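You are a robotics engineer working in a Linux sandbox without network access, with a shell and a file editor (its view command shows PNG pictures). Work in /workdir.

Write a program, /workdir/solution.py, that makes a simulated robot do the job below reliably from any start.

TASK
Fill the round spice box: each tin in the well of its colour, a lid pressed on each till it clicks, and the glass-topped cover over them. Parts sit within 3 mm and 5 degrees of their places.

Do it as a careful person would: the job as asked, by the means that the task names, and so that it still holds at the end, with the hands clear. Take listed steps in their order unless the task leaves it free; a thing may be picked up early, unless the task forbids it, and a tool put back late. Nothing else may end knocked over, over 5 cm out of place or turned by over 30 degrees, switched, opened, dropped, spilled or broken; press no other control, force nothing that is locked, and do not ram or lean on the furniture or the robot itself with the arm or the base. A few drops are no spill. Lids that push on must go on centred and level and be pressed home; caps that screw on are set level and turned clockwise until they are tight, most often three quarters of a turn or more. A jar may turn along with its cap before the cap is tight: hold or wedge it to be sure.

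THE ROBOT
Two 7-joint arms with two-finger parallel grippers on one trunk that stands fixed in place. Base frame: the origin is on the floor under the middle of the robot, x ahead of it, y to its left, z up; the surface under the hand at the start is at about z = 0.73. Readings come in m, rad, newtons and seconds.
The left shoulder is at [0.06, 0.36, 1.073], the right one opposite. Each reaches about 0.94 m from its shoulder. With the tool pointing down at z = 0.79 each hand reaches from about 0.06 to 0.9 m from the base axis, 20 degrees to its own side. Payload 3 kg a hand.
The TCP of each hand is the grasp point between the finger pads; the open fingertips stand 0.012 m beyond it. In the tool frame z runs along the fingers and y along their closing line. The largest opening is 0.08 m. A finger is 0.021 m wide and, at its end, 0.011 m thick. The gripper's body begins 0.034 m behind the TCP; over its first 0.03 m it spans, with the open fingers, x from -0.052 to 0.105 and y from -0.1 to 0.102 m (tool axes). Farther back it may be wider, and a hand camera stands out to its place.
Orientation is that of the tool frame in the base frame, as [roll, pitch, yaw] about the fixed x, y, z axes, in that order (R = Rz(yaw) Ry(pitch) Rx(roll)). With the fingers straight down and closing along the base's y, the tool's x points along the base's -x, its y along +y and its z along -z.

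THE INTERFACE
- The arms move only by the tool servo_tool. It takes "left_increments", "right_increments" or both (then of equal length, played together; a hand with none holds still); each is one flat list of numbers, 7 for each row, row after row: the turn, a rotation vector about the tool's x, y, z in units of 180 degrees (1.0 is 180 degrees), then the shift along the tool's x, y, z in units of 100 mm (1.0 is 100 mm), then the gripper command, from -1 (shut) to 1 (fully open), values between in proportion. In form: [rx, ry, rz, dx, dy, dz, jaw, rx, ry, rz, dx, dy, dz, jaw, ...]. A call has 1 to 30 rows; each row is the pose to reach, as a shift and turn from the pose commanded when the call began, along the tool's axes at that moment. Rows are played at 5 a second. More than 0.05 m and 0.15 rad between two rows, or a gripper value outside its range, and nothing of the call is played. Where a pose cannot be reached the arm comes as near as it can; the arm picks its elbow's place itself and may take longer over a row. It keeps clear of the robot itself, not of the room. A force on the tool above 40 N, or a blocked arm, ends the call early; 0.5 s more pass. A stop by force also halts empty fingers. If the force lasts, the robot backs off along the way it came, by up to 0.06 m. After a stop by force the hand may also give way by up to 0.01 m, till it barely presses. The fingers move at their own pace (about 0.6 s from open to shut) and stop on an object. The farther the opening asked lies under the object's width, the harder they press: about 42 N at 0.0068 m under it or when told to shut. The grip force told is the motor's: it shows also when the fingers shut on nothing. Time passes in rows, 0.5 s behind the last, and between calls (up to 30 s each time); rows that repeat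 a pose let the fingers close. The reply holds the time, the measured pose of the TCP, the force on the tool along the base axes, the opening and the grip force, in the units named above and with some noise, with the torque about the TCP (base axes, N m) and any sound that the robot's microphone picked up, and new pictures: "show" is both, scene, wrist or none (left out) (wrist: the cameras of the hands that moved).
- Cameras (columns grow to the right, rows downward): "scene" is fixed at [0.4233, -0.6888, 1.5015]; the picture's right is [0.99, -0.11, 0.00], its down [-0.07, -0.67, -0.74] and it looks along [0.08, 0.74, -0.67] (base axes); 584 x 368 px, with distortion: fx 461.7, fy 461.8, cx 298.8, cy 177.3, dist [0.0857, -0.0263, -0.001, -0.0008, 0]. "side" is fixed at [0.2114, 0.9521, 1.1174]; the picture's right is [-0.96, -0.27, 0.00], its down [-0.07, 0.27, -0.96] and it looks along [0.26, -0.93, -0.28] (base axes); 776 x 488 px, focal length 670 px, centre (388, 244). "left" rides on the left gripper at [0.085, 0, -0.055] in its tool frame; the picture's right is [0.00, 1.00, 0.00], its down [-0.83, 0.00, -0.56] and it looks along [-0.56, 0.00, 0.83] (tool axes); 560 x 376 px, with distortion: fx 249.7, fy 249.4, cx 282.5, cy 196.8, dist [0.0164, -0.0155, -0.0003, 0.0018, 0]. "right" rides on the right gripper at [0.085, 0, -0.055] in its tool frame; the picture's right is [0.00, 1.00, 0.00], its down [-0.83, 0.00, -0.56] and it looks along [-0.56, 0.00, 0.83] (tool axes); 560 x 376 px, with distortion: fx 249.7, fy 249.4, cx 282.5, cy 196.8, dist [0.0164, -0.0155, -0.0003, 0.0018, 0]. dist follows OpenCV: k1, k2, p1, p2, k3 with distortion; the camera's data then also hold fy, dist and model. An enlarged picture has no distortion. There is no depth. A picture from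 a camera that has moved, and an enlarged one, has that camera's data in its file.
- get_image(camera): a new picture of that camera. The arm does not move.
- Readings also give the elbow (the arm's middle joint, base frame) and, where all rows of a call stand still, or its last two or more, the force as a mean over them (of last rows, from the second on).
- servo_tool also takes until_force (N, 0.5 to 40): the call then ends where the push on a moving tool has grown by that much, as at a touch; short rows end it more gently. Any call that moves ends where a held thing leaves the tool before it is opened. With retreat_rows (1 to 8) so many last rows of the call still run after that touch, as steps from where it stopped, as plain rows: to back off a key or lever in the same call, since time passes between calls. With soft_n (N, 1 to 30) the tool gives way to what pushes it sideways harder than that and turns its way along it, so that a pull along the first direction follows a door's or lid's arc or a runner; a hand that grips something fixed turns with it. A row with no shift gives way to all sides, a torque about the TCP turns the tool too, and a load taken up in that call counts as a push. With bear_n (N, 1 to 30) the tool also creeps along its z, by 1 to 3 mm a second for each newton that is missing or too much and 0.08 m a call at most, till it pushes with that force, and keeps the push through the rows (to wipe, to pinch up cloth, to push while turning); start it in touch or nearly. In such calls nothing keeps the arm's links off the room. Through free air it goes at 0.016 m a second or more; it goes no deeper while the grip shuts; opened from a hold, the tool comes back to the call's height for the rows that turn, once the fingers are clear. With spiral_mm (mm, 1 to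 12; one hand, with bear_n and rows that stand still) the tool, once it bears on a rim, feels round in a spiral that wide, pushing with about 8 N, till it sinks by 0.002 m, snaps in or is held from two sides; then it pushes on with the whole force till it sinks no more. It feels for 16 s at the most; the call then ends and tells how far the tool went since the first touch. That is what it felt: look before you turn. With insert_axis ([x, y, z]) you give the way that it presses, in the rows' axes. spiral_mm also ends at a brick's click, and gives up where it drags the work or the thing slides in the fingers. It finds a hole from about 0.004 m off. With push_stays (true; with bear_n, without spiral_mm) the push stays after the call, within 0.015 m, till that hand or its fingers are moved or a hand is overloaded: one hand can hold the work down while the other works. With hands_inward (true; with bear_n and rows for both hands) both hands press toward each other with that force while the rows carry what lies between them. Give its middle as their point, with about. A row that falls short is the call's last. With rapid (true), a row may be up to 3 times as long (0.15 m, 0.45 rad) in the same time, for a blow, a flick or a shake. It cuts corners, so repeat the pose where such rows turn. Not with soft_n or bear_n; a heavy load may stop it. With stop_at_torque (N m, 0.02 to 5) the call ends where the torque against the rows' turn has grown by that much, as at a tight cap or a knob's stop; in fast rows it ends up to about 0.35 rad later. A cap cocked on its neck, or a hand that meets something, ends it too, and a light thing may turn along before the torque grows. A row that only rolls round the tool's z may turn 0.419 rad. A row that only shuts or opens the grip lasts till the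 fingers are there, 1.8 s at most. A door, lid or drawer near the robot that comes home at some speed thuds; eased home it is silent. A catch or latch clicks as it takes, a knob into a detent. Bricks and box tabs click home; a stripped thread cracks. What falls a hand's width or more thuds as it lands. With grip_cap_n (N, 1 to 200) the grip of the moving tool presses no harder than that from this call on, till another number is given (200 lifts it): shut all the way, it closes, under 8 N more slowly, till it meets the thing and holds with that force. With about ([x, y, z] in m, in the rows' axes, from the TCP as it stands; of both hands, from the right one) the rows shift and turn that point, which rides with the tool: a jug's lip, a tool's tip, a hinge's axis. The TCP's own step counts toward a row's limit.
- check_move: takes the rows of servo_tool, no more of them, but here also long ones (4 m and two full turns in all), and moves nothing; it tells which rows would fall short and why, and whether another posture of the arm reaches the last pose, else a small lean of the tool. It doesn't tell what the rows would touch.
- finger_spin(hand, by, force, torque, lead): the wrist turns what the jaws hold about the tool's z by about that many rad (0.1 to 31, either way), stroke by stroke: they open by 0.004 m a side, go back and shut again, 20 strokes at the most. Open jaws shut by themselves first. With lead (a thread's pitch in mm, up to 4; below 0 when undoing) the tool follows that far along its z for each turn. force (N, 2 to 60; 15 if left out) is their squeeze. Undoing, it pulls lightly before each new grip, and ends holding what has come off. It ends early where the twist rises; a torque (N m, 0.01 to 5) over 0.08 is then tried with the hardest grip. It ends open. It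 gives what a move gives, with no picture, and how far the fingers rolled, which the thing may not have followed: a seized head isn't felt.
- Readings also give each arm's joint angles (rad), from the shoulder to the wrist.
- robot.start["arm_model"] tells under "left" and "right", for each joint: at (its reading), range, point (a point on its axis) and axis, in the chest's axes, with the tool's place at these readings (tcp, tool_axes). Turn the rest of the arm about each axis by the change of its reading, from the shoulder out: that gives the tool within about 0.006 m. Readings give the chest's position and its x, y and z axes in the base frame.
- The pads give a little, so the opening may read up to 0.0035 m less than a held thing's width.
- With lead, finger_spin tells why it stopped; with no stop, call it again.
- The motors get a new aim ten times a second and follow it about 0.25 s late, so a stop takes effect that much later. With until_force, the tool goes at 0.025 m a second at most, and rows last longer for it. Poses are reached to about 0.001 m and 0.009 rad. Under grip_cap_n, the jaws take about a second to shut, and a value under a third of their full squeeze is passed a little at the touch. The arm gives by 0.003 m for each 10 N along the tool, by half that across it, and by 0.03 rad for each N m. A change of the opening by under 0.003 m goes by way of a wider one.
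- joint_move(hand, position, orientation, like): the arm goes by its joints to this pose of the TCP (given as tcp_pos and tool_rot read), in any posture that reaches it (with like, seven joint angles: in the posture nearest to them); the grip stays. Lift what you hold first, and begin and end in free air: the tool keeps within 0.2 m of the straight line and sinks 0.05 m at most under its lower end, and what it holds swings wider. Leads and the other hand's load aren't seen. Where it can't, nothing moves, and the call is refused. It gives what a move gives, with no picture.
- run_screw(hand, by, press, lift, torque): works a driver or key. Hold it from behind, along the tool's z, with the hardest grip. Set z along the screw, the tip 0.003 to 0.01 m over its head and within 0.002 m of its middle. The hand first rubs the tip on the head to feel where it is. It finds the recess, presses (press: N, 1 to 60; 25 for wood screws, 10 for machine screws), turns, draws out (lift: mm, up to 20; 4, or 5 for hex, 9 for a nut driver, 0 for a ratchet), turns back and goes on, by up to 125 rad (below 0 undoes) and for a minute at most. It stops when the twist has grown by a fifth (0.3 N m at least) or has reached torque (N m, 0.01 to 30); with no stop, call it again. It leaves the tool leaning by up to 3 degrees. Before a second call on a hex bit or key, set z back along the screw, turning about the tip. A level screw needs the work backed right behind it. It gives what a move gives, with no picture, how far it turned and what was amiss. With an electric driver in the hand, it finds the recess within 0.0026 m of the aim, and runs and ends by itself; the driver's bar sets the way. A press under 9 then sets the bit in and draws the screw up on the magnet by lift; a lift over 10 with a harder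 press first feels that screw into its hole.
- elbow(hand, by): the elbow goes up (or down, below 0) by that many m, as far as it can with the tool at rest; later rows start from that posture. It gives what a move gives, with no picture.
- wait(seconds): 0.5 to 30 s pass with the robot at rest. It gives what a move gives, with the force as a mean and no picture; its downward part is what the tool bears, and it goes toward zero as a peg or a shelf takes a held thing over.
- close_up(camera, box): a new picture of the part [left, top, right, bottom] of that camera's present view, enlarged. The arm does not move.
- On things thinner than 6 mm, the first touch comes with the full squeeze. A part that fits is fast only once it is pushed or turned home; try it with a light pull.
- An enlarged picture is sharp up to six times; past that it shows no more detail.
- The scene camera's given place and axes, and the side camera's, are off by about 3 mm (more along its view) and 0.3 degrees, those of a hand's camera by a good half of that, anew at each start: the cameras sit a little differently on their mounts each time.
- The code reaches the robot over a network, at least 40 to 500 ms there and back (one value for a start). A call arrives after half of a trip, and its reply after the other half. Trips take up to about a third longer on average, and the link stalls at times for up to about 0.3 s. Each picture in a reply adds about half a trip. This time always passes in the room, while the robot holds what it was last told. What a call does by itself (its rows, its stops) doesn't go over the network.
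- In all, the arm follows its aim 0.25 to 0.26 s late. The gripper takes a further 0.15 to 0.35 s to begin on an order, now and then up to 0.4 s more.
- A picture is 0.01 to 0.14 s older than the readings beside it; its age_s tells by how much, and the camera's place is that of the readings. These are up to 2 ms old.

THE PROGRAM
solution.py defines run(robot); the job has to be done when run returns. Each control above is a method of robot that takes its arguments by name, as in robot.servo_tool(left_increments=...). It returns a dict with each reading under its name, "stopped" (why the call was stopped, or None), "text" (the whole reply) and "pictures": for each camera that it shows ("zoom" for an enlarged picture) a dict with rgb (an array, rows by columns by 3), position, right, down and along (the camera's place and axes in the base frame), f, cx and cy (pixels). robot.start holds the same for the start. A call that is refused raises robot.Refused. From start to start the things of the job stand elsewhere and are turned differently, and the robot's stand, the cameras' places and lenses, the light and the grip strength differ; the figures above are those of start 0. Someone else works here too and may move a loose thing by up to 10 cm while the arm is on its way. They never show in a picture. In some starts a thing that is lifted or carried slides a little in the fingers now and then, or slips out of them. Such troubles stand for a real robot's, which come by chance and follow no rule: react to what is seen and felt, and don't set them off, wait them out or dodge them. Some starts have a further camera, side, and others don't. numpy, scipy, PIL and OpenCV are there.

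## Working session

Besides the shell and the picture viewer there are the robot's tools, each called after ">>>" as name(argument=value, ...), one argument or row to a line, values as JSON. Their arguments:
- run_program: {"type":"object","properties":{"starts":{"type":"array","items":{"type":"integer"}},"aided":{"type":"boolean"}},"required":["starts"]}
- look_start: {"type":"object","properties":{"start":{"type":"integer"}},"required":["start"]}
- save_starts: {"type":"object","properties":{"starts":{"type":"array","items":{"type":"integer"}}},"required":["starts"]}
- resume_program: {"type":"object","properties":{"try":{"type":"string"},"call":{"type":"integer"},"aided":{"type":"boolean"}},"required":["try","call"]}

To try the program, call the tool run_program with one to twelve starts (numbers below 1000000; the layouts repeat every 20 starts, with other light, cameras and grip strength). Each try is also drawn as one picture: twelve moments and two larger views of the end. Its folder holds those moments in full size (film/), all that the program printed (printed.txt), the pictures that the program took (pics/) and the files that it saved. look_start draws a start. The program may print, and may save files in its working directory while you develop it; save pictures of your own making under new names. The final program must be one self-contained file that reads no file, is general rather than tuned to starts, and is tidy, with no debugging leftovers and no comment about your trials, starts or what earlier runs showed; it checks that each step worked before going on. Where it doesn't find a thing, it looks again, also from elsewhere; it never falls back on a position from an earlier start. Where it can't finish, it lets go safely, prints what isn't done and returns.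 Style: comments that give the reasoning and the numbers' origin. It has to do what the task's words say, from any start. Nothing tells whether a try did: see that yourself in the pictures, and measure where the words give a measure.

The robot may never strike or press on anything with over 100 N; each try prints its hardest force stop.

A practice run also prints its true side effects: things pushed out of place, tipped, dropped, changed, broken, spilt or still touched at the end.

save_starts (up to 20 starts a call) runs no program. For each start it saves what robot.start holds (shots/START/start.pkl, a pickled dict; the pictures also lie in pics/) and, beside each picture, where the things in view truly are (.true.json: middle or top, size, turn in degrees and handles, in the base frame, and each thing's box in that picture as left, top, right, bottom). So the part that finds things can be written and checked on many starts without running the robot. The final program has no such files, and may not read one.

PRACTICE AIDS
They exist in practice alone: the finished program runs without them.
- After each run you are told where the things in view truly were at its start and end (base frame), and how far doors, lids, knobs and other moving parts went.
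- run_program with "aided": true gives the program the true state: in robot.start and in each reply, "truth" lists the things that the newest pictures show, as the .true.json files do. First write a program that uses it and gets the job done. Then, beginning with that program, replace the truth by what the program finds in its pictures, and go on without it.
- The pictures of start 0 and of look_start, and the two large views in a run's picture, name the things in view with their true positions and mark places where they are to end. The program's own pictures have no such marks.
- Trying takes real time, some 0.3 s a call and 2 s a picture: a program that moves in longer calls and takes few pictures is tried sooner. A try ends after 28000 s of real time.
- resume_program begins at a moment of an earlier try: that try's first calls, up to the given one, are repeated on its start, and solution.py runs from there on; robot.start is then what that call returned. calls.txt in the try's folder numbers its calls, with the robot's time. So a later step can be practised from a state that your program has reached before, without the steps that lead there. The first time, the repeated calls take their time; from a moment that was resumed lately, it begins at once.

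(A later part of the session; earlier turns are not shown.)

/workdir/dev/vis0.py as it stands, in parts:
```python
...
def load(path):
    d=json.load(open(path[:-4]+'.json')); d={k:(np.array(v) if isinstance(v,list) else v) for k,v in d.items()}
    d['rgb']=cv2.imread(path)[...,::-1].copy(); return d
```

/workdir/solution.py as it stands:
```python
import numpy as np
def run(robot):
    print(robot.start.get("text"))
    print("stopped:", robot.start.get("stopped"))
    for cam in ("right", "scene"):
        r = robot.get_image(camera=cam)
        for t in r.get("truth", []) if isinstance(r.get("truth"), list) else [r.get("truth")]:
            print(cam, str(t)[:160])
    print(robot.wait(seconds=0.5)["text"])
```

```bash
cd /workdir && cp dev/final_v1.py solution.py && md5sum solution.py && head -c 2500 runs/021_start129/printed.txt; ls runs/021_start129 runs/021_start129/pics
```

```text
dab58125ff41933c9181ad016f095594  solution.py
time: 455.4
left_tcp_pos: [0.3675, 0.5203, 1.0388]
left_tool_rot: [3.138, -0.019, 3.138]
left_contact_force: [0.9, 0.3, 0.1]
left_moment: [0.02, 0.0, 0.0]
left_gripper_width: 0.0579
left_finger_force: 0.0
left_joint angles: [-0.237, -0.606, -0.234, 2.719, -0.168, 1.038, -0.346]
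left_elbow: [-0.0538, 0.3514, 1.377]
right_tcp_pos: [0.695, -0.1374, 0.7602]
right_tool_rot: [3.138, 0.007, -3.136]
right_contact_force: [0.7, 0.5, 0.5]
right_moment: [-0.01, 0.01, 0.0]
right_gripper_width: 0.0628
right_finger_force: 0.0
right_joint angles: [0.291, 0.829, 0.049, 1.676, -0.059, 0.63, 0.368]
right_elbow: [0.3343, -0.2729, 1.2285]
right joints allow a turn about the tool's z of: [2.269, -4.538]
chest position: [0.0001, -0.0, 1.073]
chest axes: [[1.0, 0.0, 0.0], [0.0, 1.0, 0.0], [0.0, 0.0, 1.0]]
stopped: None
right {'name': 'round spice block', 'centre': [0.51, 0.08, 0.745], 'size': [0.212, 0.212, 0.03], 'yaw': -90.0, 'tilt': 0, 'foot_top_z': [0.73, 0.76]}
right {'name': 'green cardamom tin', 'centre': [0.511, 0.08, 0.764], 'size': [0.046, 0.046, 0.044], 'yaw': -95.0, 'tilt': 0, 'foot_top_z': [0.742, 0.786]}
right {'name': 'red cloves tin', 'centre': [0.51, 0.012, 0.764], 'size': [0.046, 0.046, 0.044], 'yaw': -66.0, 'tilt': 0, 'foot_top_z': [0.742, 0.786]}
right {'name': 'yellow ginger tin', 'centre': [0.569, 0.047, 0.764], 'size': [0.046, 0.046, 0.044], 'yaw': -126.0, 'tilt': 0, 'foot_top_z': [0.742, 0.786]}
right {'name': 'blue cinnamon tin', 'centre': [0.568, 0.115, 0.764], 'size': [0.046, 0.046, 0.044], 'yaw': -3.0, 'tilt': 0, 'foot_top_z': [0.742, 0.786]}
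right {'name': 'white pepper tin', 'centre': [0.51, 0.149, 0.764], 'size': [0.046, 0.046, 0.044], 'yaw': -87.0, 'tilt': 0, 'foot_top_z': [0.742, 0.786]}
right {'name': 'purple fennel tin', 'centre': [0.451, 0.115, 0.764], 'size': [0.046, 0.046, 0.044], 'yaw': -137.0, 'tilt': 0, 'foot_top_z': [0.742, 0.786]}
right {'name': 'black nutmeg tin', 'centre': [0.587, 0.328, 0.752], 'size': [0.046, 0.046, 0.044], 'yaw': -63.0, 'tilt': 0, 'foot_top_z': [0.73, 0.774]}
right {'name': 'glass-topped cover', 'centre': [0.524, -0.175, 0.768], 'size': [0.212, 0.212, 0.076], 'yaw': -86.0, 'tilt': 0, 'foot_top_z': [0.73, 0.806]}
right {'name': 'window lid', 'centre': [0.51, 0.08, 0.785], 'size': [0.051, 0.051, 0.012], 'yaw': -29.0, 'tilt': 0, 'foot_top_z': [0.779, 0.791]}
right {'name': 'window lid', 'centre': [0.667, 0.173, 0.736], 'size': [0.051, 0.051, 0.012], 'yaw': 87.0, 'tilt': 0, 'foot_top_z': [0.73, 0.742]}
right {'name': 'wruns/021_start129:
calls.txt
film
film.png
pics
printed.txt
solution.py

runs/021_start129/pics:
283_right.json
283_right.png
284_scene.json
284_scene.png
```

```bash
cd /workdir/dev && cat p9_dev.py build.sh && grep -n "note(" p2_motion.py p1_vision.py; sed -n '/def lower/,/def set_jaws/p' p2_motion.py
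```

```text
# ---- dev hooks
import pickle as _pk, time as _time
_T, _N, _LINES, _LOUD = [0.0], [0], [], [False]
def note(*a):
    def f(x):
        if isinstance(x, np.ndarray): return '[' + ' '.join(f'{v:.3f}' if abs(x).max() < 1 and a[0] == 'grip' else f'{v:.2f}' for v in x) + ']'
        return f'{x:.2f}' if isinstance(x, (float, np.floating)) else str(x)
    line = ' '.join([f'{_T[0]:.0f}', f'#{_N[0]}', *map(f, a)]); _LINES.append(line)
    if _LOUD[0]: print(line)
class _Rec:
    def __init__(s, robot):
        s.r, s.start, s.Refused, s.log = robot, robot.start, robot.Refused, []
        s.log.append(('start', {}, s.strip(robot.start)))
    def strip(s, r):
        r = dict(r)
        r['pictures'] = {k: dict(p, rgb=cv2.imencode('.png', p['rgb'])[1]) for k, p in (r.get('pictures') or {}).items()}
        return r
    def __getattr__(s, n):
        def call(**kw):
            r = getattr(s.r, n)(**kw); _T[0] = r.get('time', _T[0]) or _T[0]
            s.log.append((n, kw, s.strip(r))); _N[0] += 1
            for l in r['text'].split('\n'):
                if l.startswith('heard') and 'snap' not in l: note('HEARD', l)
            return r
        return call
_run = run
def run(robot):
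    if type(robot).__name__ == 'Replay': return _run(robot)
    rec = _Rec(robot); t0 = _time.time()
    try: _run(rec)
    finally:
        open('notes.txt', 'w').write('\n'.join(_LINES) + '\n')
        _pk.dump(rec.log, open('log.pkl', 'wb'))
        print(f'troubles {sum("TROUBLE" in l for l in _LINES)} calls {len(rec.log)} pictures {sum(len(l[2]["pictures"]) for l in rec.log)} real {_time.time()-t0:.0f}s cpu {_time.process_time():.0f}s')
#!/bin/sh
# dev build: parts + dev hooks
cd /workdir/dev; cat p0_head.py p1_vision.py p2_motion.py p3_job.py p9_dev.py > ../solution.py; python3 -m py_compile ../solution.py && wc -l ../solution.py
p1_vision.py:271:    note("load", (x[:3] - top) * 1000, np.degrees(x[3] - lean), fits)
p1_vision.py:313:    note("block fits", fits, seen)
    def lower(self, z, force, aside=(0, 0)):
        """Go straight down to z, or till the push has grown by this force. True if it did."""
        start = self.aim + [*aside, 0, 0, 0]
        end = raised(start, z - start[2])
        reply = self.servo(self.rows(between(start, end, 0.005, 0.13) + [end]), until_force=force)
        if not reply["stopped"]:
            self.aim_at(end)
        elif "row's line" in reply["stopped"]:
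            self.aim_at(raised(end, self.at[2] - z))
        return bool(reply["stopped"])

    def press(self, z, force, aside=(0, 0)):
        """Like lower, but giving way sideways, so that a chamfer can lead the load in.

        A stop acts 0.25 s late; at 6 mm a second that adds only 5 N.
        """
        start = self.aim + [*aside, 0, 0, 0]
        rows = self.rows(between(start, raised(start, z - start[2]), 0.0012, 0.13)[:30])
        return bool(self.servo(rows, until_force=force, soft_n=1)["stopped"])

    def set_jaws(self, opening):
```

```bash
cd /workdir/dev && sh build.sh
```

```text
1429 ../solution.py
```

>>> run_program(
  starts=[129],
  aided=false,
)

```text
start 129: the program ran to its end; ended at 541 s after 321 calls; force stops 0; side effects: none; picture: runs/022_start129/film.png
truly, at the start (base frame, m): round spice block middle [0.51, 0.08, 0.745], turned -90.0 degrees; green cardamom tin middle [0.442, 0.255, 0.752], turned -94.0 degrees; red cloves tin middle [0.663, 0.329, 0.752], turned -107.0 degrees; yellow ginger tin middle [0.414, 0.319, 0.752], turned -90.0 degrees; blue cinnamon tin middle [0.613, 0.258, 0.752], turned -3.0 degrees; white pepper tin middle [0.682, 0.249, 0.752], turned -85.0 degrees; purple fennel tin middle [0.5, 0.323, 0.752], turned -103.0 degrees; black nutmeg tin middle [0.587, 0.328, 0.752], turned -63.0 degrees; glass-topped cover middle [0.524, -0.175, 0.768], turned -86.0 degrees; window lid middle [0.792, 0.325, 0.736], turned -18.0 degrees; window lid middle [0.667, 0.173, 0.736], turned 87.0 degrees; window lid middle [0.684, 0.104, 0.736], turned 88.0 degrees; window lid middle [0.673, 0.018, 0.736], turned 82.0 degrees; window lid middle [0.688, -0.066, 0.736], turned 87.0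 degrees; window lid middle [0.696, -0.14, 0.736], turned 97.0 degrees; window lid middle [0.706, -0.25, 0.736], turned -160.0 degrees
truly, at the end (base frame, m): round spice block middle [0.51, 0.079, 0.745], turned -90.0 degrees; green cardamom tin middle [0.51, 0.079, 0.764], turned -95.0 degrees; red cloves tin middle [0.51, 0.012, 0.764], turned -67.0 degrees; yellow ginger tin middle [0.568, 0.045, 0.764], turned -126.0 degrees; blue cinnamon tin middle [0.568, 0.113, 0.764], turned -3.0 degrees; white pepper tin middle [0.51, 0.148, 0.764], turned -85.0 degrees; purple fennel tin middle [0.451, 0.113, 0.764], turned -138.0 degrees; black nutmeg tin middle [0.451, 0.045, 0.764], turned -63.0 degrees; glass-topped cover middle [0.509, 0.08, 0.79], turned -86.0 degrees; window lid middle [0.51, 0.079, 0.784], turned -23.0 degrees; window lid middle [0.51, 0.148, 0.784], turned 59.0 degrees; window lid middle [0.568, 0.113, 0.784], turned 118.0 degrees; window lid middle [0.451, 0.113, 0.784], turned 97.0 degrees; window lid middle [0.568, 0.045, 0.784], turned 22.0 degrees; window lid middle [0.451, 0.045, 0.784], turned 132.0 degrees; window lid middle [0.51, 0.012, 0.784], turned 170.0 degrees
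Looking again: the cover slipped out of the right hand
troubles 1 calls 322 pictures 80 real 349s cpu 33s
```

```bash
cd /workdir && cp dev/final_v1.py solution.py && grep -nE "grip lid|grip cover|seen|TROUBLE|HEARD|mount|card|gripped" runs/022_start129/notes.txt | tail -42; python3 - <<'EOF'
import pickle,numpy as np
log=pickle.load(open('runs/022_start129/log.pkl','rb'))
for i in range(222,250):
    n,kw,r=log[i]
    if n=='servo_tool':
        h='right' if 'right_increments' in kw else 'left'
        print(i,h,round(r['time'],1),len(kw[h+'_increments'])//7,{k:v for k,v in kw.items() if 'incr' not in k},np.round(r[h+'_tcp_pos'],4),np.round(r[h+'_tool_rot'],2),r[h+'_contact_force'],r['stopped'])
    else: print(i,n)
EOF
```

```text
13:92 #52 gripped [-0.55 -0.07 -4.94] 44.40
22:115 #66 seen [-1.31 0.59]
24:121 #69 gripped [-0.06 -0.30 -4.74] 44.10
33:140 #82 seen [0.20 -1.38]
35:146 #85 gripped [-0.12 -0.30 -5.04] 44.50
44:167 #98 seen [-0.81 -1.32]
46:173 #101 gripped [-0.02 0.68 -4.84] 44.40
55:194 #114 seen [-1.39 -0.94]
57:200 #117 gripped [0.47 -0.56 -5.64] 44.10
66:221 #130 seen [-1.67 -0.55]
68:227 #133 gripped [0.25 -0.07 -5.54] 44.40
77:246 #146 seen [-0.47 0.52]
79:252 #149 gripped [0.18 -0.07 -4.44] 44.50
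87:270 #160 grip lid None [0.791 0.324] left [-85.00 0.00] 8.92 0
88:275 #162 seen [0.60 0.34]
89:282 #165 gripped [-0.57 -0.06 3.25] 49.20
96:299 #176 grip lid None [0.667 0.173] left [60.00 0.00] 11.42 0
97:305 #178 seen [-0.87 -0.58]
98:312 #181 gripped [-0.52 0.15 2.96] 49.40
105:326 #192 grip lid None [0.683 0.104] left [0.00 -2.86] 9.15 0
106:329 #194 seen [0.05 -0.48]
107:336 #197 gripped [0.39 -0.88 3.78] 49.60
114:355 #209 grip lid None [0.673 0.018] right [15.00 0.00] 9.20 0
115:360 #211 seen [0.14 0.32]
116:367 #214 gripped [-1.40 -0.36 2.45] 49.20
123:382 #225 grip lid None [0.688 -0.066] right [30.00 0.00] 7.08 0
124:386 #227 seen [0.81 0.02]
125:393 #230 gripped [0.72 -0.26 2.85] 49.20
132:408 #241 grip lid None [0.695 -0.141] right [0.000 0.000] 13.34 0
133:412 #243 seen [1.08 0.91]
134:418 #246 gripped [-0.28 0.12 2.95] 49.00
141:434 #257 grip lid None [0.706 -0.250] right [0.000 0.000] 14.00 0
142:438 #259 seen [-0.01 0.11]
143:445 #262 gripped [0.02 -0.29 3.15] 48.80
150:460 #273 grip cover None [0.524 -0.175] right [0.000 0.000] 50.00 0
151:463 #275 seen [0.11 0.74]
152:470 #278 gripped [0.68 0.08 23.85] 27.00
153:471 #279 TROUBLE the cover slipped out of the right hand
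154:505 #303 card 0.91 [748.00 53.00 -17.45]
160:505 #304 grip cover None [0.520 -0.174] right [0.000 0.000] 50.00 0
161:512 #306 seen [1.03 0.73]
162:519 #309 gripped [1.92 0.02 29.64] 26.70
222 right 380.6 1 {} [0.4493 0.1127 0.7921] [-3.14  0.   -2.62] [-0.2, 0.2, 0.9] None
223 right 382.0 4 {} [0.4485 0.1131 0.8413] [-3.14  0.   -2.62] [0.5, 0.4, -0.2] None
224 close_up
225 check_move
226 right 385.8 10 {} [ 0.6877 -0.0653  0.826 ] [-3.14  0.   -2.62] [0.1, -0.6, -0.1] None
227 close_up
228 right 388.7 11 {'until_force': 4} [ 0.689  -0.0657  0.7751] [-3.14  0.   -2.62] [-0.9, -0.1, -0.6] None
229 right 390.9 8 {'until_force': 4} [ 0.6888 -0.0649  0.7449] [-3.14  0.   -2.62] [0.1, -0.2, -0.4] None
230 right 392.6 1 {} [ 0.6889 -0.0649  0.7449] [-3.14  0.   -2.62] [-0.3, -1.1, -0.5] None
231 right 394.4 6 {} [ 0.6881 -0.0654  0.837 ] [-3.14  0.   -2.62] [0.2, -0.5, -0.6] None
232 right 397.2 11 {} [0.5691 0.0455 0.8396] [ 3.14 -0.    2.54] [-1.2, 0.3, 0.7] None
233 close_up
234 right 398.6 3 {} [0.5684 0.0457 0.8397] [3.14 0.   2.53] [0.4, 1.3, 0.0] None
235 right 399.9 4 {'until_force': 5} [0.5687 0.0451 0.8286] [3.14 0.   2.53] [0.2, 0.3, 0.5] None
236 right 401.7 6 {'until_force': 5} [0.5691 0.045  0.8058] [3.14 0.   2.53] [0.5, 0.8, 0.0] None
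237 right 405.7 17 {'until_force': 10, 'soft_n': 1} [0.5692 0.0446 0.7926] [3.14 0.   2.53] [-0.4, -0.9, 0.8] stopped in row 17 (right hand): the force on the tool changed by as much as was asked; the commanded pose now lies on the row's line, as far along as the tool got
238 right 407.1 1 {} [0.5692 0.0446 0.7926] [3.14 0.   2.53] [0.2, 0.4, -0.1] None
239 right 408.5 4 {} [0.5697 0.0439 0.8428] [3.14 0.   2.53] [0.3, 0.1, 0.0] None
240 close_up
241 check_move
242 right 411.6 8 {} [ 0.6911 -0.1401  0.825 ] [ 3.14  0.   -3.14] [0.0, 0.3, -0.6] None
243 close_up
244 right 414.6 11 {'until_force': 4} [ 0.6979 -0.1397  0.7744] [-3.14  0.   -3.14] [-1.0, -0.1, 0.1] None
245 right 416.8 8 {'until_force': 4} [ 0.6958 -0.1397  0.745 ] [-3.14  0.   -3.14] [0.3, 0.5, 0.3] None
246 right 418.4 1 {} [ 0.6957 -0.1398  0.745 ] [-3.14  0.   -3.14] [-0.2, 0.2, -1.2] None
247 right 420.2 6 {} [ 0.6951 -0.1388  0.8395] [-3.14  0.   -3.14] [0.0, -0.1, -0.4] None
248 right 423.5 13 {} [0.4493 0.0445 0.8378] [ 3.14  0.   -2.53] [0.1, 0.8, 0.1] None
249 close_up
```

```bash
cd /workdir && md5sum solution.py dev/final_v1.py
```

```text
dab58125ff41933c9181ad016f095594  solution.py
dab58125ff41933c9181ad016f095594  dev/final_v1.py
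```

>>> run_program(
  starts=[130,131,132,133,134,135,136,137,138,139],
  aided=false,
)

```text
start 130: the program ran to its end; ended at 491 s after 290 calls; force stops 0; side effects: none; picture: runs/023_start130/film.png
truly, at the start (base frame, m): round spice block middle [0.42, -0.026, 0.745], turned -90.0 degrees; green cardamom tin middle [0.388, 0.139, 0.752], turned -116.0 degrees; red cloves tin middle [0.575, 0.217, 0.752], turned -91.0 degrees; yellow ginger tin middle [0.322, 0.247, 0.752], turned -92.0 degrees; blue cinnamon tin middle [0.503, 0.134, 0.752], turned 57.0 degrees; white pepper tin middle [0.308, 0.157, 0.752], turned 122.0 degrees; purple fennel tin middle [0.408, 0.214, 0.752], turned 10.0 degrees; black nutmeg tin middle [0.501, 0.225, 0.752], turned -76.0 degrees; glass-topped cover middle [0.414, -0.28, 0.768], turned -90.0 degrees; window lid middle [0.685, 0.219, 0.736], turned -147.0 degrees; window lid middle [0.582, 0.081, 0.736], turned 87.0 degrees; window lid middle [0.581, 0.007, 0.736], turned 82.0 degrees; window lid middle [0.69, -0.345, 0.736], turned 124.0 degrees; window lid middle [0.578, -0.21, 0.736], turned 105.0 degrees; window lid middle [0.574, -0.313, 0.736], turned -133.0 degrees; window lid middle [0.578, -0.081, 0.736], turned 16.0 degrees
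truly, at the end (base frame, m): round spice block middle [0.42, -0.026, 0.745], turned -90.0 degrees; green cardamom tin middle [0.42, -0.026, 0.764], turned -116.0 degrees; red cloves tin middle [0.421, -0.095, 0.764], turned -55.0 degrees; yellow ginger tin middle [0.48, -0.06, 0.764], turned -102.0 degrees; blue cinnamon tin middle [0.479, 0.009, 0.764], turned 57.0 degrees; white pepper tin middle [0.42, 0.042, 0.764], turned 147.0 degrees; purple fennel tin middle [0.361, 0.007, 0.764], turned -25.0 degrees; black nutmeg tin middle [0.362, -0.061, 0.764], turned -76.0 degrees; glass-topped cover middle [0.42, -0.026, 0.79], turned -90.0 degrees; window lid middle [0.42, -0.026, 0.784], turned -111.0 degrees; window lid middle [0.42, 0.042, 0.784], turned 77.0 degrees; window lid middle [0.479, 0.009, 0.784], turned 112.0 degrees; window lid middle [0.421, -0.095, 0.784], turned 139.0 degrees; window lid middle [0.48, -0.06, 0.784], turned 71.0 degrees; window lid middle [0.362, -0.061, 0.784], turned -88.0 degrees; window lid middle [0.361, 0.007, 0.784], turned 25.0 degrees

start 131: the program ran to its end; ended at 523 s after 290 calls; force stops 0; side effects: none; picture: runs/023_start131/film.png
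truly, at the start (base frame, m): round spice block middle [0.447, 0.092, 0.745], turned -98.0 degrees; green cardamom tin middle [0.464, 0.286, 0.752], turned -158.0 degrees; red cloves tin middle [0.619, 0.328, 0.752], turned -108.0 degrees; yellow ginger tin middle [0.357, 0.359, 0.752], turned -92.0 degrees; blue cinnamon tin middle [0.56, 0.252, 0.752], turned -94.0 degrees; white pepper tin middle [0.386, 0.265, 0.752], turned 119.0 degrees; purple fennel tin middle [0.649, 0.252, 0.752], turned -21.0 degrees; black nutmeg tin middle [0.543, 0.334, 0.752], turned 155.0 degrees; glass-topped cover middle [0.473, -0.158, 0.768], turned -93.0 degrees; window lid middle [0.73, 0.341, 0.736], turned 95.0 degrees; window lid middle [0.612, 0.178, 0.736], turned 87.0 degrees; window lid middle [0.633, 0.097, 0.736], turned -123.0 degrees; window lid middle [0.626, 0.015, 0.736], turned 98.0 degrees; window lid middle [0.635, -0.076, 0.736], turned 109.0 degrees; window lid middle [0.642, -0.151, 0.736], turned 92.0 degrees; window lid middle [0.725, -0.254, 0.736], turned 96.0 degrees
truly, at the end (base frame, m): round spice block middle [0.447, 0.091, 0.745], turned -98.0 degrees; green cardamom tin middle [0.447, 0.091, 0.764], turned -157.0 degrees; red cloves tin middle [0.437, 0.024, 0.764], turned -77.0 degrees; yellow ginger tin middle [0.5, 0.049, 0.764], turned -127.0 degrees; blue cinnamon tin middle [0.51, 0.116, 0.764], turned -94.0 degrees; white pepper tin middle [0.456, 0.157, 0.764], turned 119.0 degrees; purple fennel tin middle [0.393, 0.132, 0.764], turned -61.0 degrees; black nutmeg tin middle [0.384, 0.065, 0.764], turned 155.0 degrees; glass-topped cover middle [0.446, 0.091, 0.79], turned -93.0 degrees; window lid middle [0.447, 0.091, 0.784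], turned 116.0 degrees; window lid middle [0.456, 0.157, 0.784], turned 47.0 degrees; window lid middle [0.393, 0.132, 0.784], turned -122.0 degrees; window lid middle [0.51, 0.116, 0.784], turned 108.0 degrees; window lid middle [0.384, 0.065, 0.784], turned 99.0 degrees; window lid middle [0.5, 0.049, 0.784], turned 52.0 degrees; window lid middle [0.437, 0.024, 0.784], turned 92.0 degrees

start 132: the program ran to its end; ended at 642 s after 335 calls; force stops 0; side effects: none; picture: runs/023_start132/film.png
truly, at the start (base frame, m): round spice block middle [0.574, 0.063, 0.745], turned -87.0 degrees; green cardamom tin middle [0.554, 0.228, 0.752], turned 143.0 degrees; red cloves tin middle [0.877, 0.283, 0.752], turned -159.0 degrees; yellow ginger tin middle [0.437, 0.354, 0.752], turned -68.0 degrees; blue cinnamon tin middle [0.638, 0.248, 0.752], turned -161.0 degrees; white pepper tin middle [0.482, 0.23, 0.752], turned -86.0 degrees; purple fennel tin middle [0.546, 0.337, 0.752], turned 138.0 degrees; black nutmeg tin middle [0.713, 0.372, 0.752], turned 138.0 degrees; glass-topped cover middle [0.563, -0.173, 0.768], turned 0.0 degrees; window lid middle [0.779, 0.284, 0.736], turned 29.0 degrees; window lid middle [0.737, 0.16, 0.736], turned 79.0 degrees; window lid middle [0.73, 0.088, 0.736], turned 90.0 degrees; window lid middle [0.739, -0.032, 0.736], turned 102.0 degrees; window lid middle [0.729, -0.133, 0.736], turned 137.0 degrees; window lid middle [0.847, -0.263, 0.736], turned 113.0 degrees; window lid middle [0.724, -0.229, 0.736], turned 77.0 degrees
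truly, at the end (base frame, m): round spice block middle [0.574, 0.063, 0.745], turned -87.0 degrees; green cardamom tin middle [0.574, 0.063, 0.764], turned 143.0 degrees; red cloves tin middle [0.577, -0.005, 0.764], turned -151.0 degrees; yellow ginger tin middle [0.635, 0.031, 0.764], turned -103.0 degrees; blue cinnamon tin middle [0.632, 0.1, 0.764], turned -161.0 degrees; white pepper tin middle [0.571, 0.13, 0.764], turned -86.0 degrees; purple fennel tin middle [0.514, 0.094, 0.764], turned 104.0 degrees; black nutmeg tin middle [0.517, 0.026, 0.764], turned 138.0 degrees; glass-topped cover middle [0.574, 0.062, 0.79], turned 0.0 degrees; window lid middle [0.574, 0.063, 0.784], turned 23.0 degrees; window lid middle [0.571, 0.13, 0.784], turned 89.0 degrees; window lid middle [0.632, 0.1, 0.784], turned 65.0 degrees; window lid middle [0.514, 0.094, 0.784], turned 77.0 degrees; window lid middle [0.635, 0.031, 0.784], turned 107.0 degrees; window lid middle [0.577, -0.005, 0.784], turned 73.0 degrees; window lid middle [0.517, 0.026, 0.784], turned 123.0 degrees
Looking again: the tin slipped out of the left hand

start 133: the program ran to its end; ended at 491 s after 290 calls; force stops 0; side effects: none; picture: runs/023_start133/film.png
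truly, at the start (base frame, m): round spice block middle [0.436, 0.023, 0.745], turned -88.0 degrees; green cardamom tin middle [0.422, 0.18, 0.752], turned -133.0 degrees; red cloves tin middle [0.617, 0.272, 0.752], turned -111.0 degrees; yellow ginger tin middle [0.375, 0.282, 0.752], turned -54.0 degrees; blue cinnamon tin middle [0.537, 0.274, 0.752], turned 94.0 degrees; white pepper tin middle [0.343, 0.188, 0.752], turned -89.0 degrees; purple fennel tin middle [0.502, 0.184, 0.752], turned -75.0 degrees; black nutmeg tin middle [0.728, 0.28, 0.752], turned 26.0 degrees; glass-topped cover middle [0.422, -0.235, 0.768], turned 108.0 degrees; window lid middle [0.63, 0.2, 0.736], turned 90.0 degrees; window lid middle [0.617, 0.126, 0.736], turned 109.0 degrees; window lid middle [0.634, 0.005, 0.736], turned 115.0 degrees; window lid middle [0.611, -0.122, 0.736], turned 3.0 degrees; window lid middle [0.743, -0.296, 0.736], turned -108.0 degrees; window lid middle [0.608, -0.213, 0.736], turned 92.0 degrees; window lid middle [0.632, -0.296, 0.736], turned 17.0 degrees
truly, at the end (base frame, m): round spice block middle [0.436, 0.023, 0.745], turned -88.0 degrees; green cardamom tin middle [0.436, 0.022, 0.764], turned -133.0 degrees; red cloves tin middle [0.438, -0.045, 0.764], turned -76.0 degrees; yellow ginger tin middle [0.495, -0.01, 0.764], turned -88.0 degrees; blue cinnamon tin middle [0.493, 0.058, 0.764], turned 94.0 degrees; white pepper tin middle [0.433, 0.09, 0.764], turned -59.0 degrees; purple fennel tin middle [0.375, 0.055, 0.764], turned -110.0 degrees; black nutmeg tin middle [0.378, -0.013, 0.764], turned 78.0 degrees; glass-topped cover middle [0.435, 0.022, 0.79], turned 108.0 degrees; window lid middle [0.436, 0.022, 0.784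], turned 100.0 degrees; window lid middle [0.433, 0.09, 0.784], turned 144.0 degrees; window lid middle [0.493, 0.058, 0.784], turned 139.0 degrees; window lid middle [0.375, 0.055, 0.784], turned 28.0 degrees; window lid middle [0.438, -0.045, 0.784], turned -58.0 degrees; window lid middle [0.495, -0.01, 0.784], turned 71.0 degrees; window lid middle [0.378, -0.013, 0.784], turned 52.0 degrees

start 134: the program ran to its end; ended at 490 s after 294 calls; force stops 0; side effects: none; picture: runs/023_start134/film.png
truly, at the start (base frame, m): round spice block middle [0.503, 0.083, 0.745], turned -85.0 degrees; green cardamom tin middle [0.506, 0.264, 0.752], turned -134.0 degrees; red cloves tin middle [0.682, 0.329, 0.752], turned -101.0 degrees; yellow ginger tin middle [0.416, 0.328, 0.752], turned 37.0 degrees; blue cinnamon tin middle [0.58, 0.244, 0.752], turned -83.0 degrees; white pepper tin middle [0.409, 0.247, 0.752], turned -69.0 degrees; purple fennel tin middle [0.752, 0.324, 0.752], turned 178.0 degrees; black nutmeg tin middle [0.596, 0.34, 0.752], turned 125.0 degrees; glass-topped cover middle [0.515, -0.167, 0.768], turned 89.0 degrees; window lid middle [0.678, 0.258, 0.736], turned 97.0 degrees; window lid middle [0.673, 0.167, 0.736], turned 109.0 degrees; window lid middle [0.671, 0.083, 0.736], turned 48.0 degrees; window lid middle [0.672, 0.006, 0.736], turned 86.0 degrees; window lid middle [0.671, -0.064, 0.736], turned 94.0 degrees; window lid middle [0.67, -0.182, 0.736], turned -71.0 degrees; window lid middle [0.787, -0.242, 0.736], turned -37.0 degrees
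truly, at the end (base frame, m): round spice block middle [0.503, 0.083, 0.745], turned -86.0 degrees; green cardamom tin middle [0.503, 0.083, 0.764], turned -134.0 degrees; red cloves tin middle [0.508, 0.016, 0.764], turned -60.0 degrees; yellow ginger tin middle [0.564, 0.055, 0.764], turned -19.0 degrees; blue cinnamon tin middle [0.559, 0.122, 0.764], turned -83.0 degrees; white pepper tin middle [0.498, 0.151, 0.764], turned -69.0 degrees; purple fennel tin middle [0.442, 0.113, 0.764], turned 178.0 degrees; black nutmeg tin middle [0.448, 0.045, 0.764], turned 125.0 degrees; glass-topped cover middle [0.502, 0.084, 0.79], turned 89.0 degrees; window lid middle [0.503, 0.083, 0.784], turned 73.0 degrees; window lid middle [0.498, 0.151, 0.784], turned 84.0 degrees; window lid middle [0.559, 0.122, 0.784], turned 28.0 degrees; window lid middle [0.442, 0.113, 0.784], turned 157.0 degrees; window lid middle [0.564, 0.055, 0.784], turned 59.0 degrees; window lid middle [0.448, 0.045, 0.784], turned -31.0 degrees; window lid middle [0.508, 0.016, 0.784], turned -82.0 degrees

start 135: the program ran to its end; ended at 608 s after 364 calls; force stops 0; side effects: none; picture: runs/023_start135/film.png
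truly, at the start (base frame, m): round spice block middle [0.467, 0.071, 0.745], turned -89.0 degrees; green cardamom tin middle [0.46, 0.24, 0.752], turned 80.0 degrees; red cloves tin middle [0.619, 0.345, 0.752], turned -82.0 degrees; yellow ginger tin middle [0.38, 0.355, 0.752], turned -131.0 degrees; blue cinnamon tin middle [0.54, 0.256, 0.752], turned -172.0 degrees; white pepper tin middle [0.369, 0.236, 0.752], turned -86.0 degrees; purple fennel tin middle [0.782, 0.311, 0.752], turned 102.0 degrees; black nutmeg tin middle [0.518, 0.341, 0.752], turned -60.0 degrees; glass-topped cover middle [0.454, -0.171, 0.768], turned -89.0 degrees; window lid middle [0.622, 0.272, 0.736], turned 73.0 degrees; window lid middle [0.625, 0.178, 0.736], turned 73.0 degrees; window lid middle [0.626, 0.08, 0.736], turned 102.0 degrees; window lid middle [0.622, 0.002, 0.736], turned 98.0 degrees; window lid middle [0.628, -0.072, 0.736], turned 81.0 degrees; window lid middle [0.625, -0.178, 0.736], turned -36.0 degrees; window lid middle [0.762, -0.258, 0.736], turned 25.0 degrees
truly, at the end (base frame, m): round spice block middle [0.467, 0.071, 0.745], turned -89.0 degrees; green cardamom tin middle [0.466, 0.071, 0.764], turned 81.0 degrees; red cloves tin middle [0.469, 0.003, 0.764], turned -47.0 degrees; yellow ginger tin middle [0.527, 0.038, 0.764], turned -167.0 degrees; blue cinnamon tin middle [0.525, 0.107, 0.764], turned -170.0 degrees; white pepper tin middle [0.465, 0.139, 0.764], turned -85.0 degrees; purple fennel tin middle [0.407, 0.104, 0.764], turned 103.0 degrees; black nutmeg tin middle [0.41, 0.035, 0.764], turned -62.0 degrees; glass-topped cover middle [0.466, 0.071, 0.79], turned -89.0 degrees; window lid middle [0.466, 0.071, 0.784],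 turned 43.0 degrees; window lid middle [0.465, 0.139, 0.784], turned 43.0 degrees; window lid middle [0.525, 0.107, 0.784], turned 77.0 degrees; window lid middle [0.407, 0.104, 0.784], turned 108.0 degrees; window lid middle [0.527, 0.038, 0.784], turned 49.0 degrees; window lid middle [0.41, 0.035, 0.784], turned -1.0 degrees; window lid middle [0.469, 0.003, 0.784], turned 50.0 degrees
Looking again: the tin slipped out of the left hand
Looking again: the tin slipped out of the left hand

start 136: the program ran to its end; ended at 793 s after 397 calls; force stops 0; side effects: none; picture: runs/023_start136/film.png
truly, at the start (base frame, m): round spice block middle [0.41, -0.02, 0.745], turned -90.0 degrees; green cardamom tin middle [0.412, 0.177, 0.752], turned -85.0 degrees; red cloves tin middle [0.396, 0.247, 0.752], turned -77.0 degrees; yellow ginger tin middle [0.321, 0.241, 0.752], turned 31.0 degrees; blue cinnamon tin middle [0.504, 0.143, 0.752], turned 159.0 degrees; white pepper tin middle [0.337, 0.145, 0.752], turned -99.0 degrees; purple fennel tin middle [0.65, 0.233, 0.752], turned -69.0 degrees; black nutmeg tin middle [0.532, 0.237, 0.752], turned -70.0 degrees; glass-topped cover middle [0.421, -0.249, 0.768], turned -90.0 degrees; window lid middle [0.581, 0.152, 0.736], turned 79.0 degrees; window lid middle [0.572, 0.065, 0.736], turned 89.0 degrees; window lid middle [0.582, -0.008, 0.736], turned 82.0 degrees; window lid middle [0.586, -0.101, 0.736], turned 87.0 degrees; window lid middle [0.59, -0.171, 0.736], turned 82.0 degrees; window lid middle [0.599, -0.269, 0.736], turned 81.0 degrees; window lid middle [0.705, -0.323, 0.736], turned 46.0 degrees
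truly, at the end (base frame, m): round spice block middle [0.41, -0.02, 0.745], turned -90.0 degrees; green cardamom tin middle [0.41, -0.019, 0.764], turned -84.0 degrees; red cloves tin middle [0.41, -0.087, 0.764], turned -42.0 degrees; yellow ginger tin middle [0.469, -0.053, 0.764], turned 12.0 degrees; blue cinnamon tin middle [0.469, 0.015, 0.764], turned 159.0 degrees; white pepper tin middle [0.41, 0.049, 0.764], turned -99.0 degrees; purple fennel tin middle [0.352, 0.015, 0.764], turned -84.0 degrees; black nutmeg tin middle [0.351, -0.053, 0.764], turned -65.0 degrees; glass-topped cover middle [0.41, -0.019, 0.79], turned -89.0 degrees; window lid middle [0.41, -0.019, 0.784], turned 48.0 degrees; window lid middle [0.41, 0.049, 0.784], turned 69.0 degrees; window lid middle [0.352, 0.015, 0.784], turned 52.0 degrees; window lid middle [0.469, 0.015, 0.784], turned 98.0 degrees; window lid middle [0.351, -0.053, 0.784], turned 107.0 degrees; window lid middle [0.469, -0.053, 0.784], turned 46.0 degrees; window lid middle [0.41, -0.087, 0.784], turned 20.0 degrees
Looking again: the tin slipped out of the left hand
Looking again: a tin has tipped in the fingers
Looking again: a cover is no longer where it was seen

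start 137: the program ran to its end; ended at 535 s after 291 calls; force stops 0; side effects: none; picture: runs/023_start137/film.png
truly, at the start (base frame, m): round spice block middle [0.38, 0.028, 0.745], turned -89.0 degrees; green cardamom tin middle [0.415, 0.204, 0.752], turned -124.0 degrees; red cloves tin middle [0.668, 0.268, 0.752], turned -103.0 degrees; yellow ginger tin middle [0.324, 0.267, 0.752], turned -84.0 degrees; blue cinnamon tin middle [0.49, 0.189, 0.752], turned -93.0 degrees; white pepper tin middle [0.328, 0.194, 0.752], turned -76.0 degrees; purple fennel tin middle [0.405, 0.285, 0.752], turned 65.0 degrees; black nutmeg tin middle [0.498, 0.295, 0.752], turned 180.0 degrees; glass-topped cover middle [0.377, -0.236, 0.768], turned -115.0 degrees; window lid middle [0.589, 0.269, 0.736], turned -78.0 degrees; window lid middle [0.572, 0.161, 0.736], turned 17.0 degrees; window lid middle [0.565, 0.053, 0.736], turned 69.0 degrees; window lid middle [0.586, -0.061, 0.736], turned 82.0 degrees; window lid middle [0.58, -0.295, 0.736], turned -170.0 degrees; window lid middle [0.59, -0.215, 0.736], turned 94.0 degrees; window lid middle [0.683, -0.305, 0.736], turned -15.0 degrees
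truly, at the end (base frame, m): round spice block middle [0.38, 0.028, 0.745], turned -89.0 degrees; green cardamom tin middle [0.38, 0.029, 0.764], turned -124.0 degrees; red cloves tin middle [0.382, -0.039, 0.764], turned -38.0 degrees; yellow ginger tin middle [0.439, -0.004, 0.764], turned -84.0 degrees; blue cinnamon tin middle [0.439, 0.064, 0.764], turned -94.0 degrees; white pepper tin middle [0.379, 0.097, 0.764], turned -50.0 degrees; purple fennel tin middle [0.321, 0.062, 0.764], turned 30.0 degrees; black nutmeg tin middle [0.322, -0.006, 0.764], turned 180.0 degrees; glass-topped cover middle [0.38, 0.029, 0.79], turned -116.0 degrees; window lid middle [0.38, 0.029, 0.784], turned -108.0 degrees; window lid middle [0.379, 0.097, 0.784], turned 52.0 degrees; window lid middle [0.439, 0.064, 0.784], turned 79.0 degrees; window lid middle [0.321, 0.062, 0.784], turned 111.0 degrees; window lid middle [0.322, -0.006, 0.784], turned -85.0 degrees; window lid middle [0.439, -0.004, 0.784], turned 65.0 degrees; window lid middle [0.382, -0.039, 0.784], turned -15.0 degrees

start 138: the program ran to its end; ended at 525 s after 290 calls; force stops 0; side effects: none; picture: runs/023_start138/film.png
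truly, at the start (base frame, m): round spice block middle [0.492, 0.087, 0.745], turned -91.0 degrees; green cardamom tin middle [0.498, 0.257, 0.752], turned -128.0 degrees; red cloves tin middle [0.612, 0.341, 0.752], turned -12.0 degrees; yellow ginger tin middle [0.41, 0.34, 0.752], turned -9.0 degrees; blue cinnamon tin middle [0.586, 0.235, 0.752], turned -96.0 degrees; white pepper tin middle [0.418, 0.24, 0.752], turned -98.0 degrees; purple fennel tin middle [0.533, 0.352, 0.752], turned 38.0 degrees; black nutmeg tin middle [0.724, 0.332, 0.752], turned -85.0 degrees; glass-topped cover middle [0.511, -0.171, 0.768], turned 9.0 degrees; window lid middle [0.689, 0.258, 0.736], turned 90.0 degrees; window lid middle [0.669, 0.175, 0.736], turned 106.0 degrees; window lid middle [0.68, 0.094, 0.736], turned 84.0 degrees; window lid middle [0.646, 0.013, 0.736], turned 106.0 degrees; window lid middle [0.68, -0.07, 0.736], turned 85.0 degrees; window lid middle [0.696, -0.146, 0.736], turned 88.0 degrees; window lid middle [0.737, -0.227, 0.736], turned -74.0 degrees
truly, at the end (base frame, m): round spice block middle [0.492, 0.087, 0.745], turned -91.0 degrees; green cardamom tin middle [0.492, 0.088, 0.764], turned -127.0 degrees; red cloves tin middle [0.491, 0.019, 0.764], turned 24.0 degrees; yellow ginger tin middle [0.55, 0.053, 0.764], turned -44.0 degrees; blue cinnamon tin middle [0.551, 0.121, 0.764], turned -95.0 degrees; white pepper tin middle [0.493, 0.156, 0.764], turned -98.0 degrees; purple fennel tin middle [0.434, 0.123, 0.764], turned 3.0 degrees; black nutmeg tin middle [0.433, 0.054, 0.764], turned -85.0 degrees; glass-topped cover middle [0.492, 0.088, 0.79], turned 9.0 degrees; window lid middle [0.492, 0.088, 0.784], turned 60.0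 degrees; window lid middle [0.493, 0.156, 0.784], turned 71.0 degrees; window lid middle [0.434, 0.123, 0.784], turned 108.0 degrees; window lid middle [0.551, 0.121, 0.784], turned 66.0 degrees; window lid middle [0.433, 0.054, 0.784], turned 106.0 degrees; window lid middle [0.55, 0.053, 0.784], turned 52.0 degrees; window lid middle [0.491, 0.019, 0.784], turned -65.0 degrees

start 139: the program ran to its end; ended at 1184 s after 606 calls; force stops 0; side effects: none; picture: runs/023_start139/film.png
truly, at the start (base frame, m): round spice block middle [0.441, -0.075, 0.745], turned -90.0 degrees; green cardamom tin middle [0.446, 0.088, 0.752], turned -122.0 degrees; red cloves tin middle [0.593, 0.182, 0.752], turned -154.0 degrees; yellow ginger tin middle [0.382, 0.189, 0.752], turned -77.0 degrees; blue cinnamon tin middle [0.544, 0.088, 0.752], turned -78.0 degrees; white pepper tin middle [0.365, 0.095, 0.752], turned 135.0 degrees; purple fennel tin middle [0.489, 0.188, 0.752], turned -176.0 degrees; black nutmeg tin middle [0.738, 0.144, 0.752], turned -29.0 degrees; glass-topped cover middle [0.444, -0.319, 0.768], turned -97.0 degrees; window lid middle [0.622, 0.089, 0.736], turned 97.0 degrees; window lid middle [0.618, 0.01, 0.736], turned 88.0 degrees; window lid middle [0.596, -0.093, 0.736], turned 105.0 degrees; window lid middle [0.624, -0.165, 0.736], turned 0.0 degrees; window lid middle [0.631, -0.271, 0.736], turned -65.0 degrees; window lid middle [0.732, -0.391, 0.736], turned 41.0 degrees; window lid middle [0.626, -0.419, 0.736], turned 62.0 degrees
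truly, at the end (base frame, m): round spice block middle [0.442, -0.077, 0.745], turned -90.0 degrees; green cardamom tin middle [0.442, -0.077, 0.764], turned -123.0 degrees; red cloves tin middle [0.442, -0.145, 0.764], turned -115.0 degrees; yellow ginger tin middle [0.501, -0.109, 0.765], turned -119.0 degrees; blue cinnamon tin middle [0.501, -0.042, 0.764], turned -78.0 degrees; white pepper tin middle [0.442, -0.008, 0.764], turned 135.0 degrees; purple fennel tin middle [0.383, -0.043, 0.764], turned 133.0 degrees; black nutmeg tin middle [0.383, -0.111, 0.764], turned 25.0 degrees; glass-topped cover middle [0.416, -0.214, 0.798], turned -95.0 degrees; window lid middle [0.442, -0.077, 0.784], turned 68.0 degrees; window lid middle [0.442, -0.008, 0.784], turned 53.0 degrees; window lid middle [0.501, -0.042, 0.784], turned 80.0 degrees; window lid middle [0.383, -0.043, 0.784], turned -25.0 degrees; window lid middle [0.501, -0.109, 0.785], turned -39.0 degrees; window lid middle [0.383, -0.111, 0.784], turned 42.0 degrees; window lid middle [0.442, -0.145, 0.784], turned 95.0 degrees
Looking again: the tin slipped out of the left hand
Looking again: the tin slipped out of the left hand
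Looking again: a cover doesn't go home
Looking again: a cover couldn't be stood down
Looking again: the cover slipped out of the right hand
Not seen: cover, lid, lid
Not seen: cover, lid, lid
Not seen: cover, lid, lid, tin, tin
Looking again: no tin is in sight
Not seen: cover, lid, lid, tin, tin
Not seen: cover, lid, lid, tin, tin
Not seen: cover, lid, lid, tin
Looking again: no grip on a tin is clear and in reach
Not done: the black tin, the red tin, the lid of the black tin, the lid of the red tin, the cover
```

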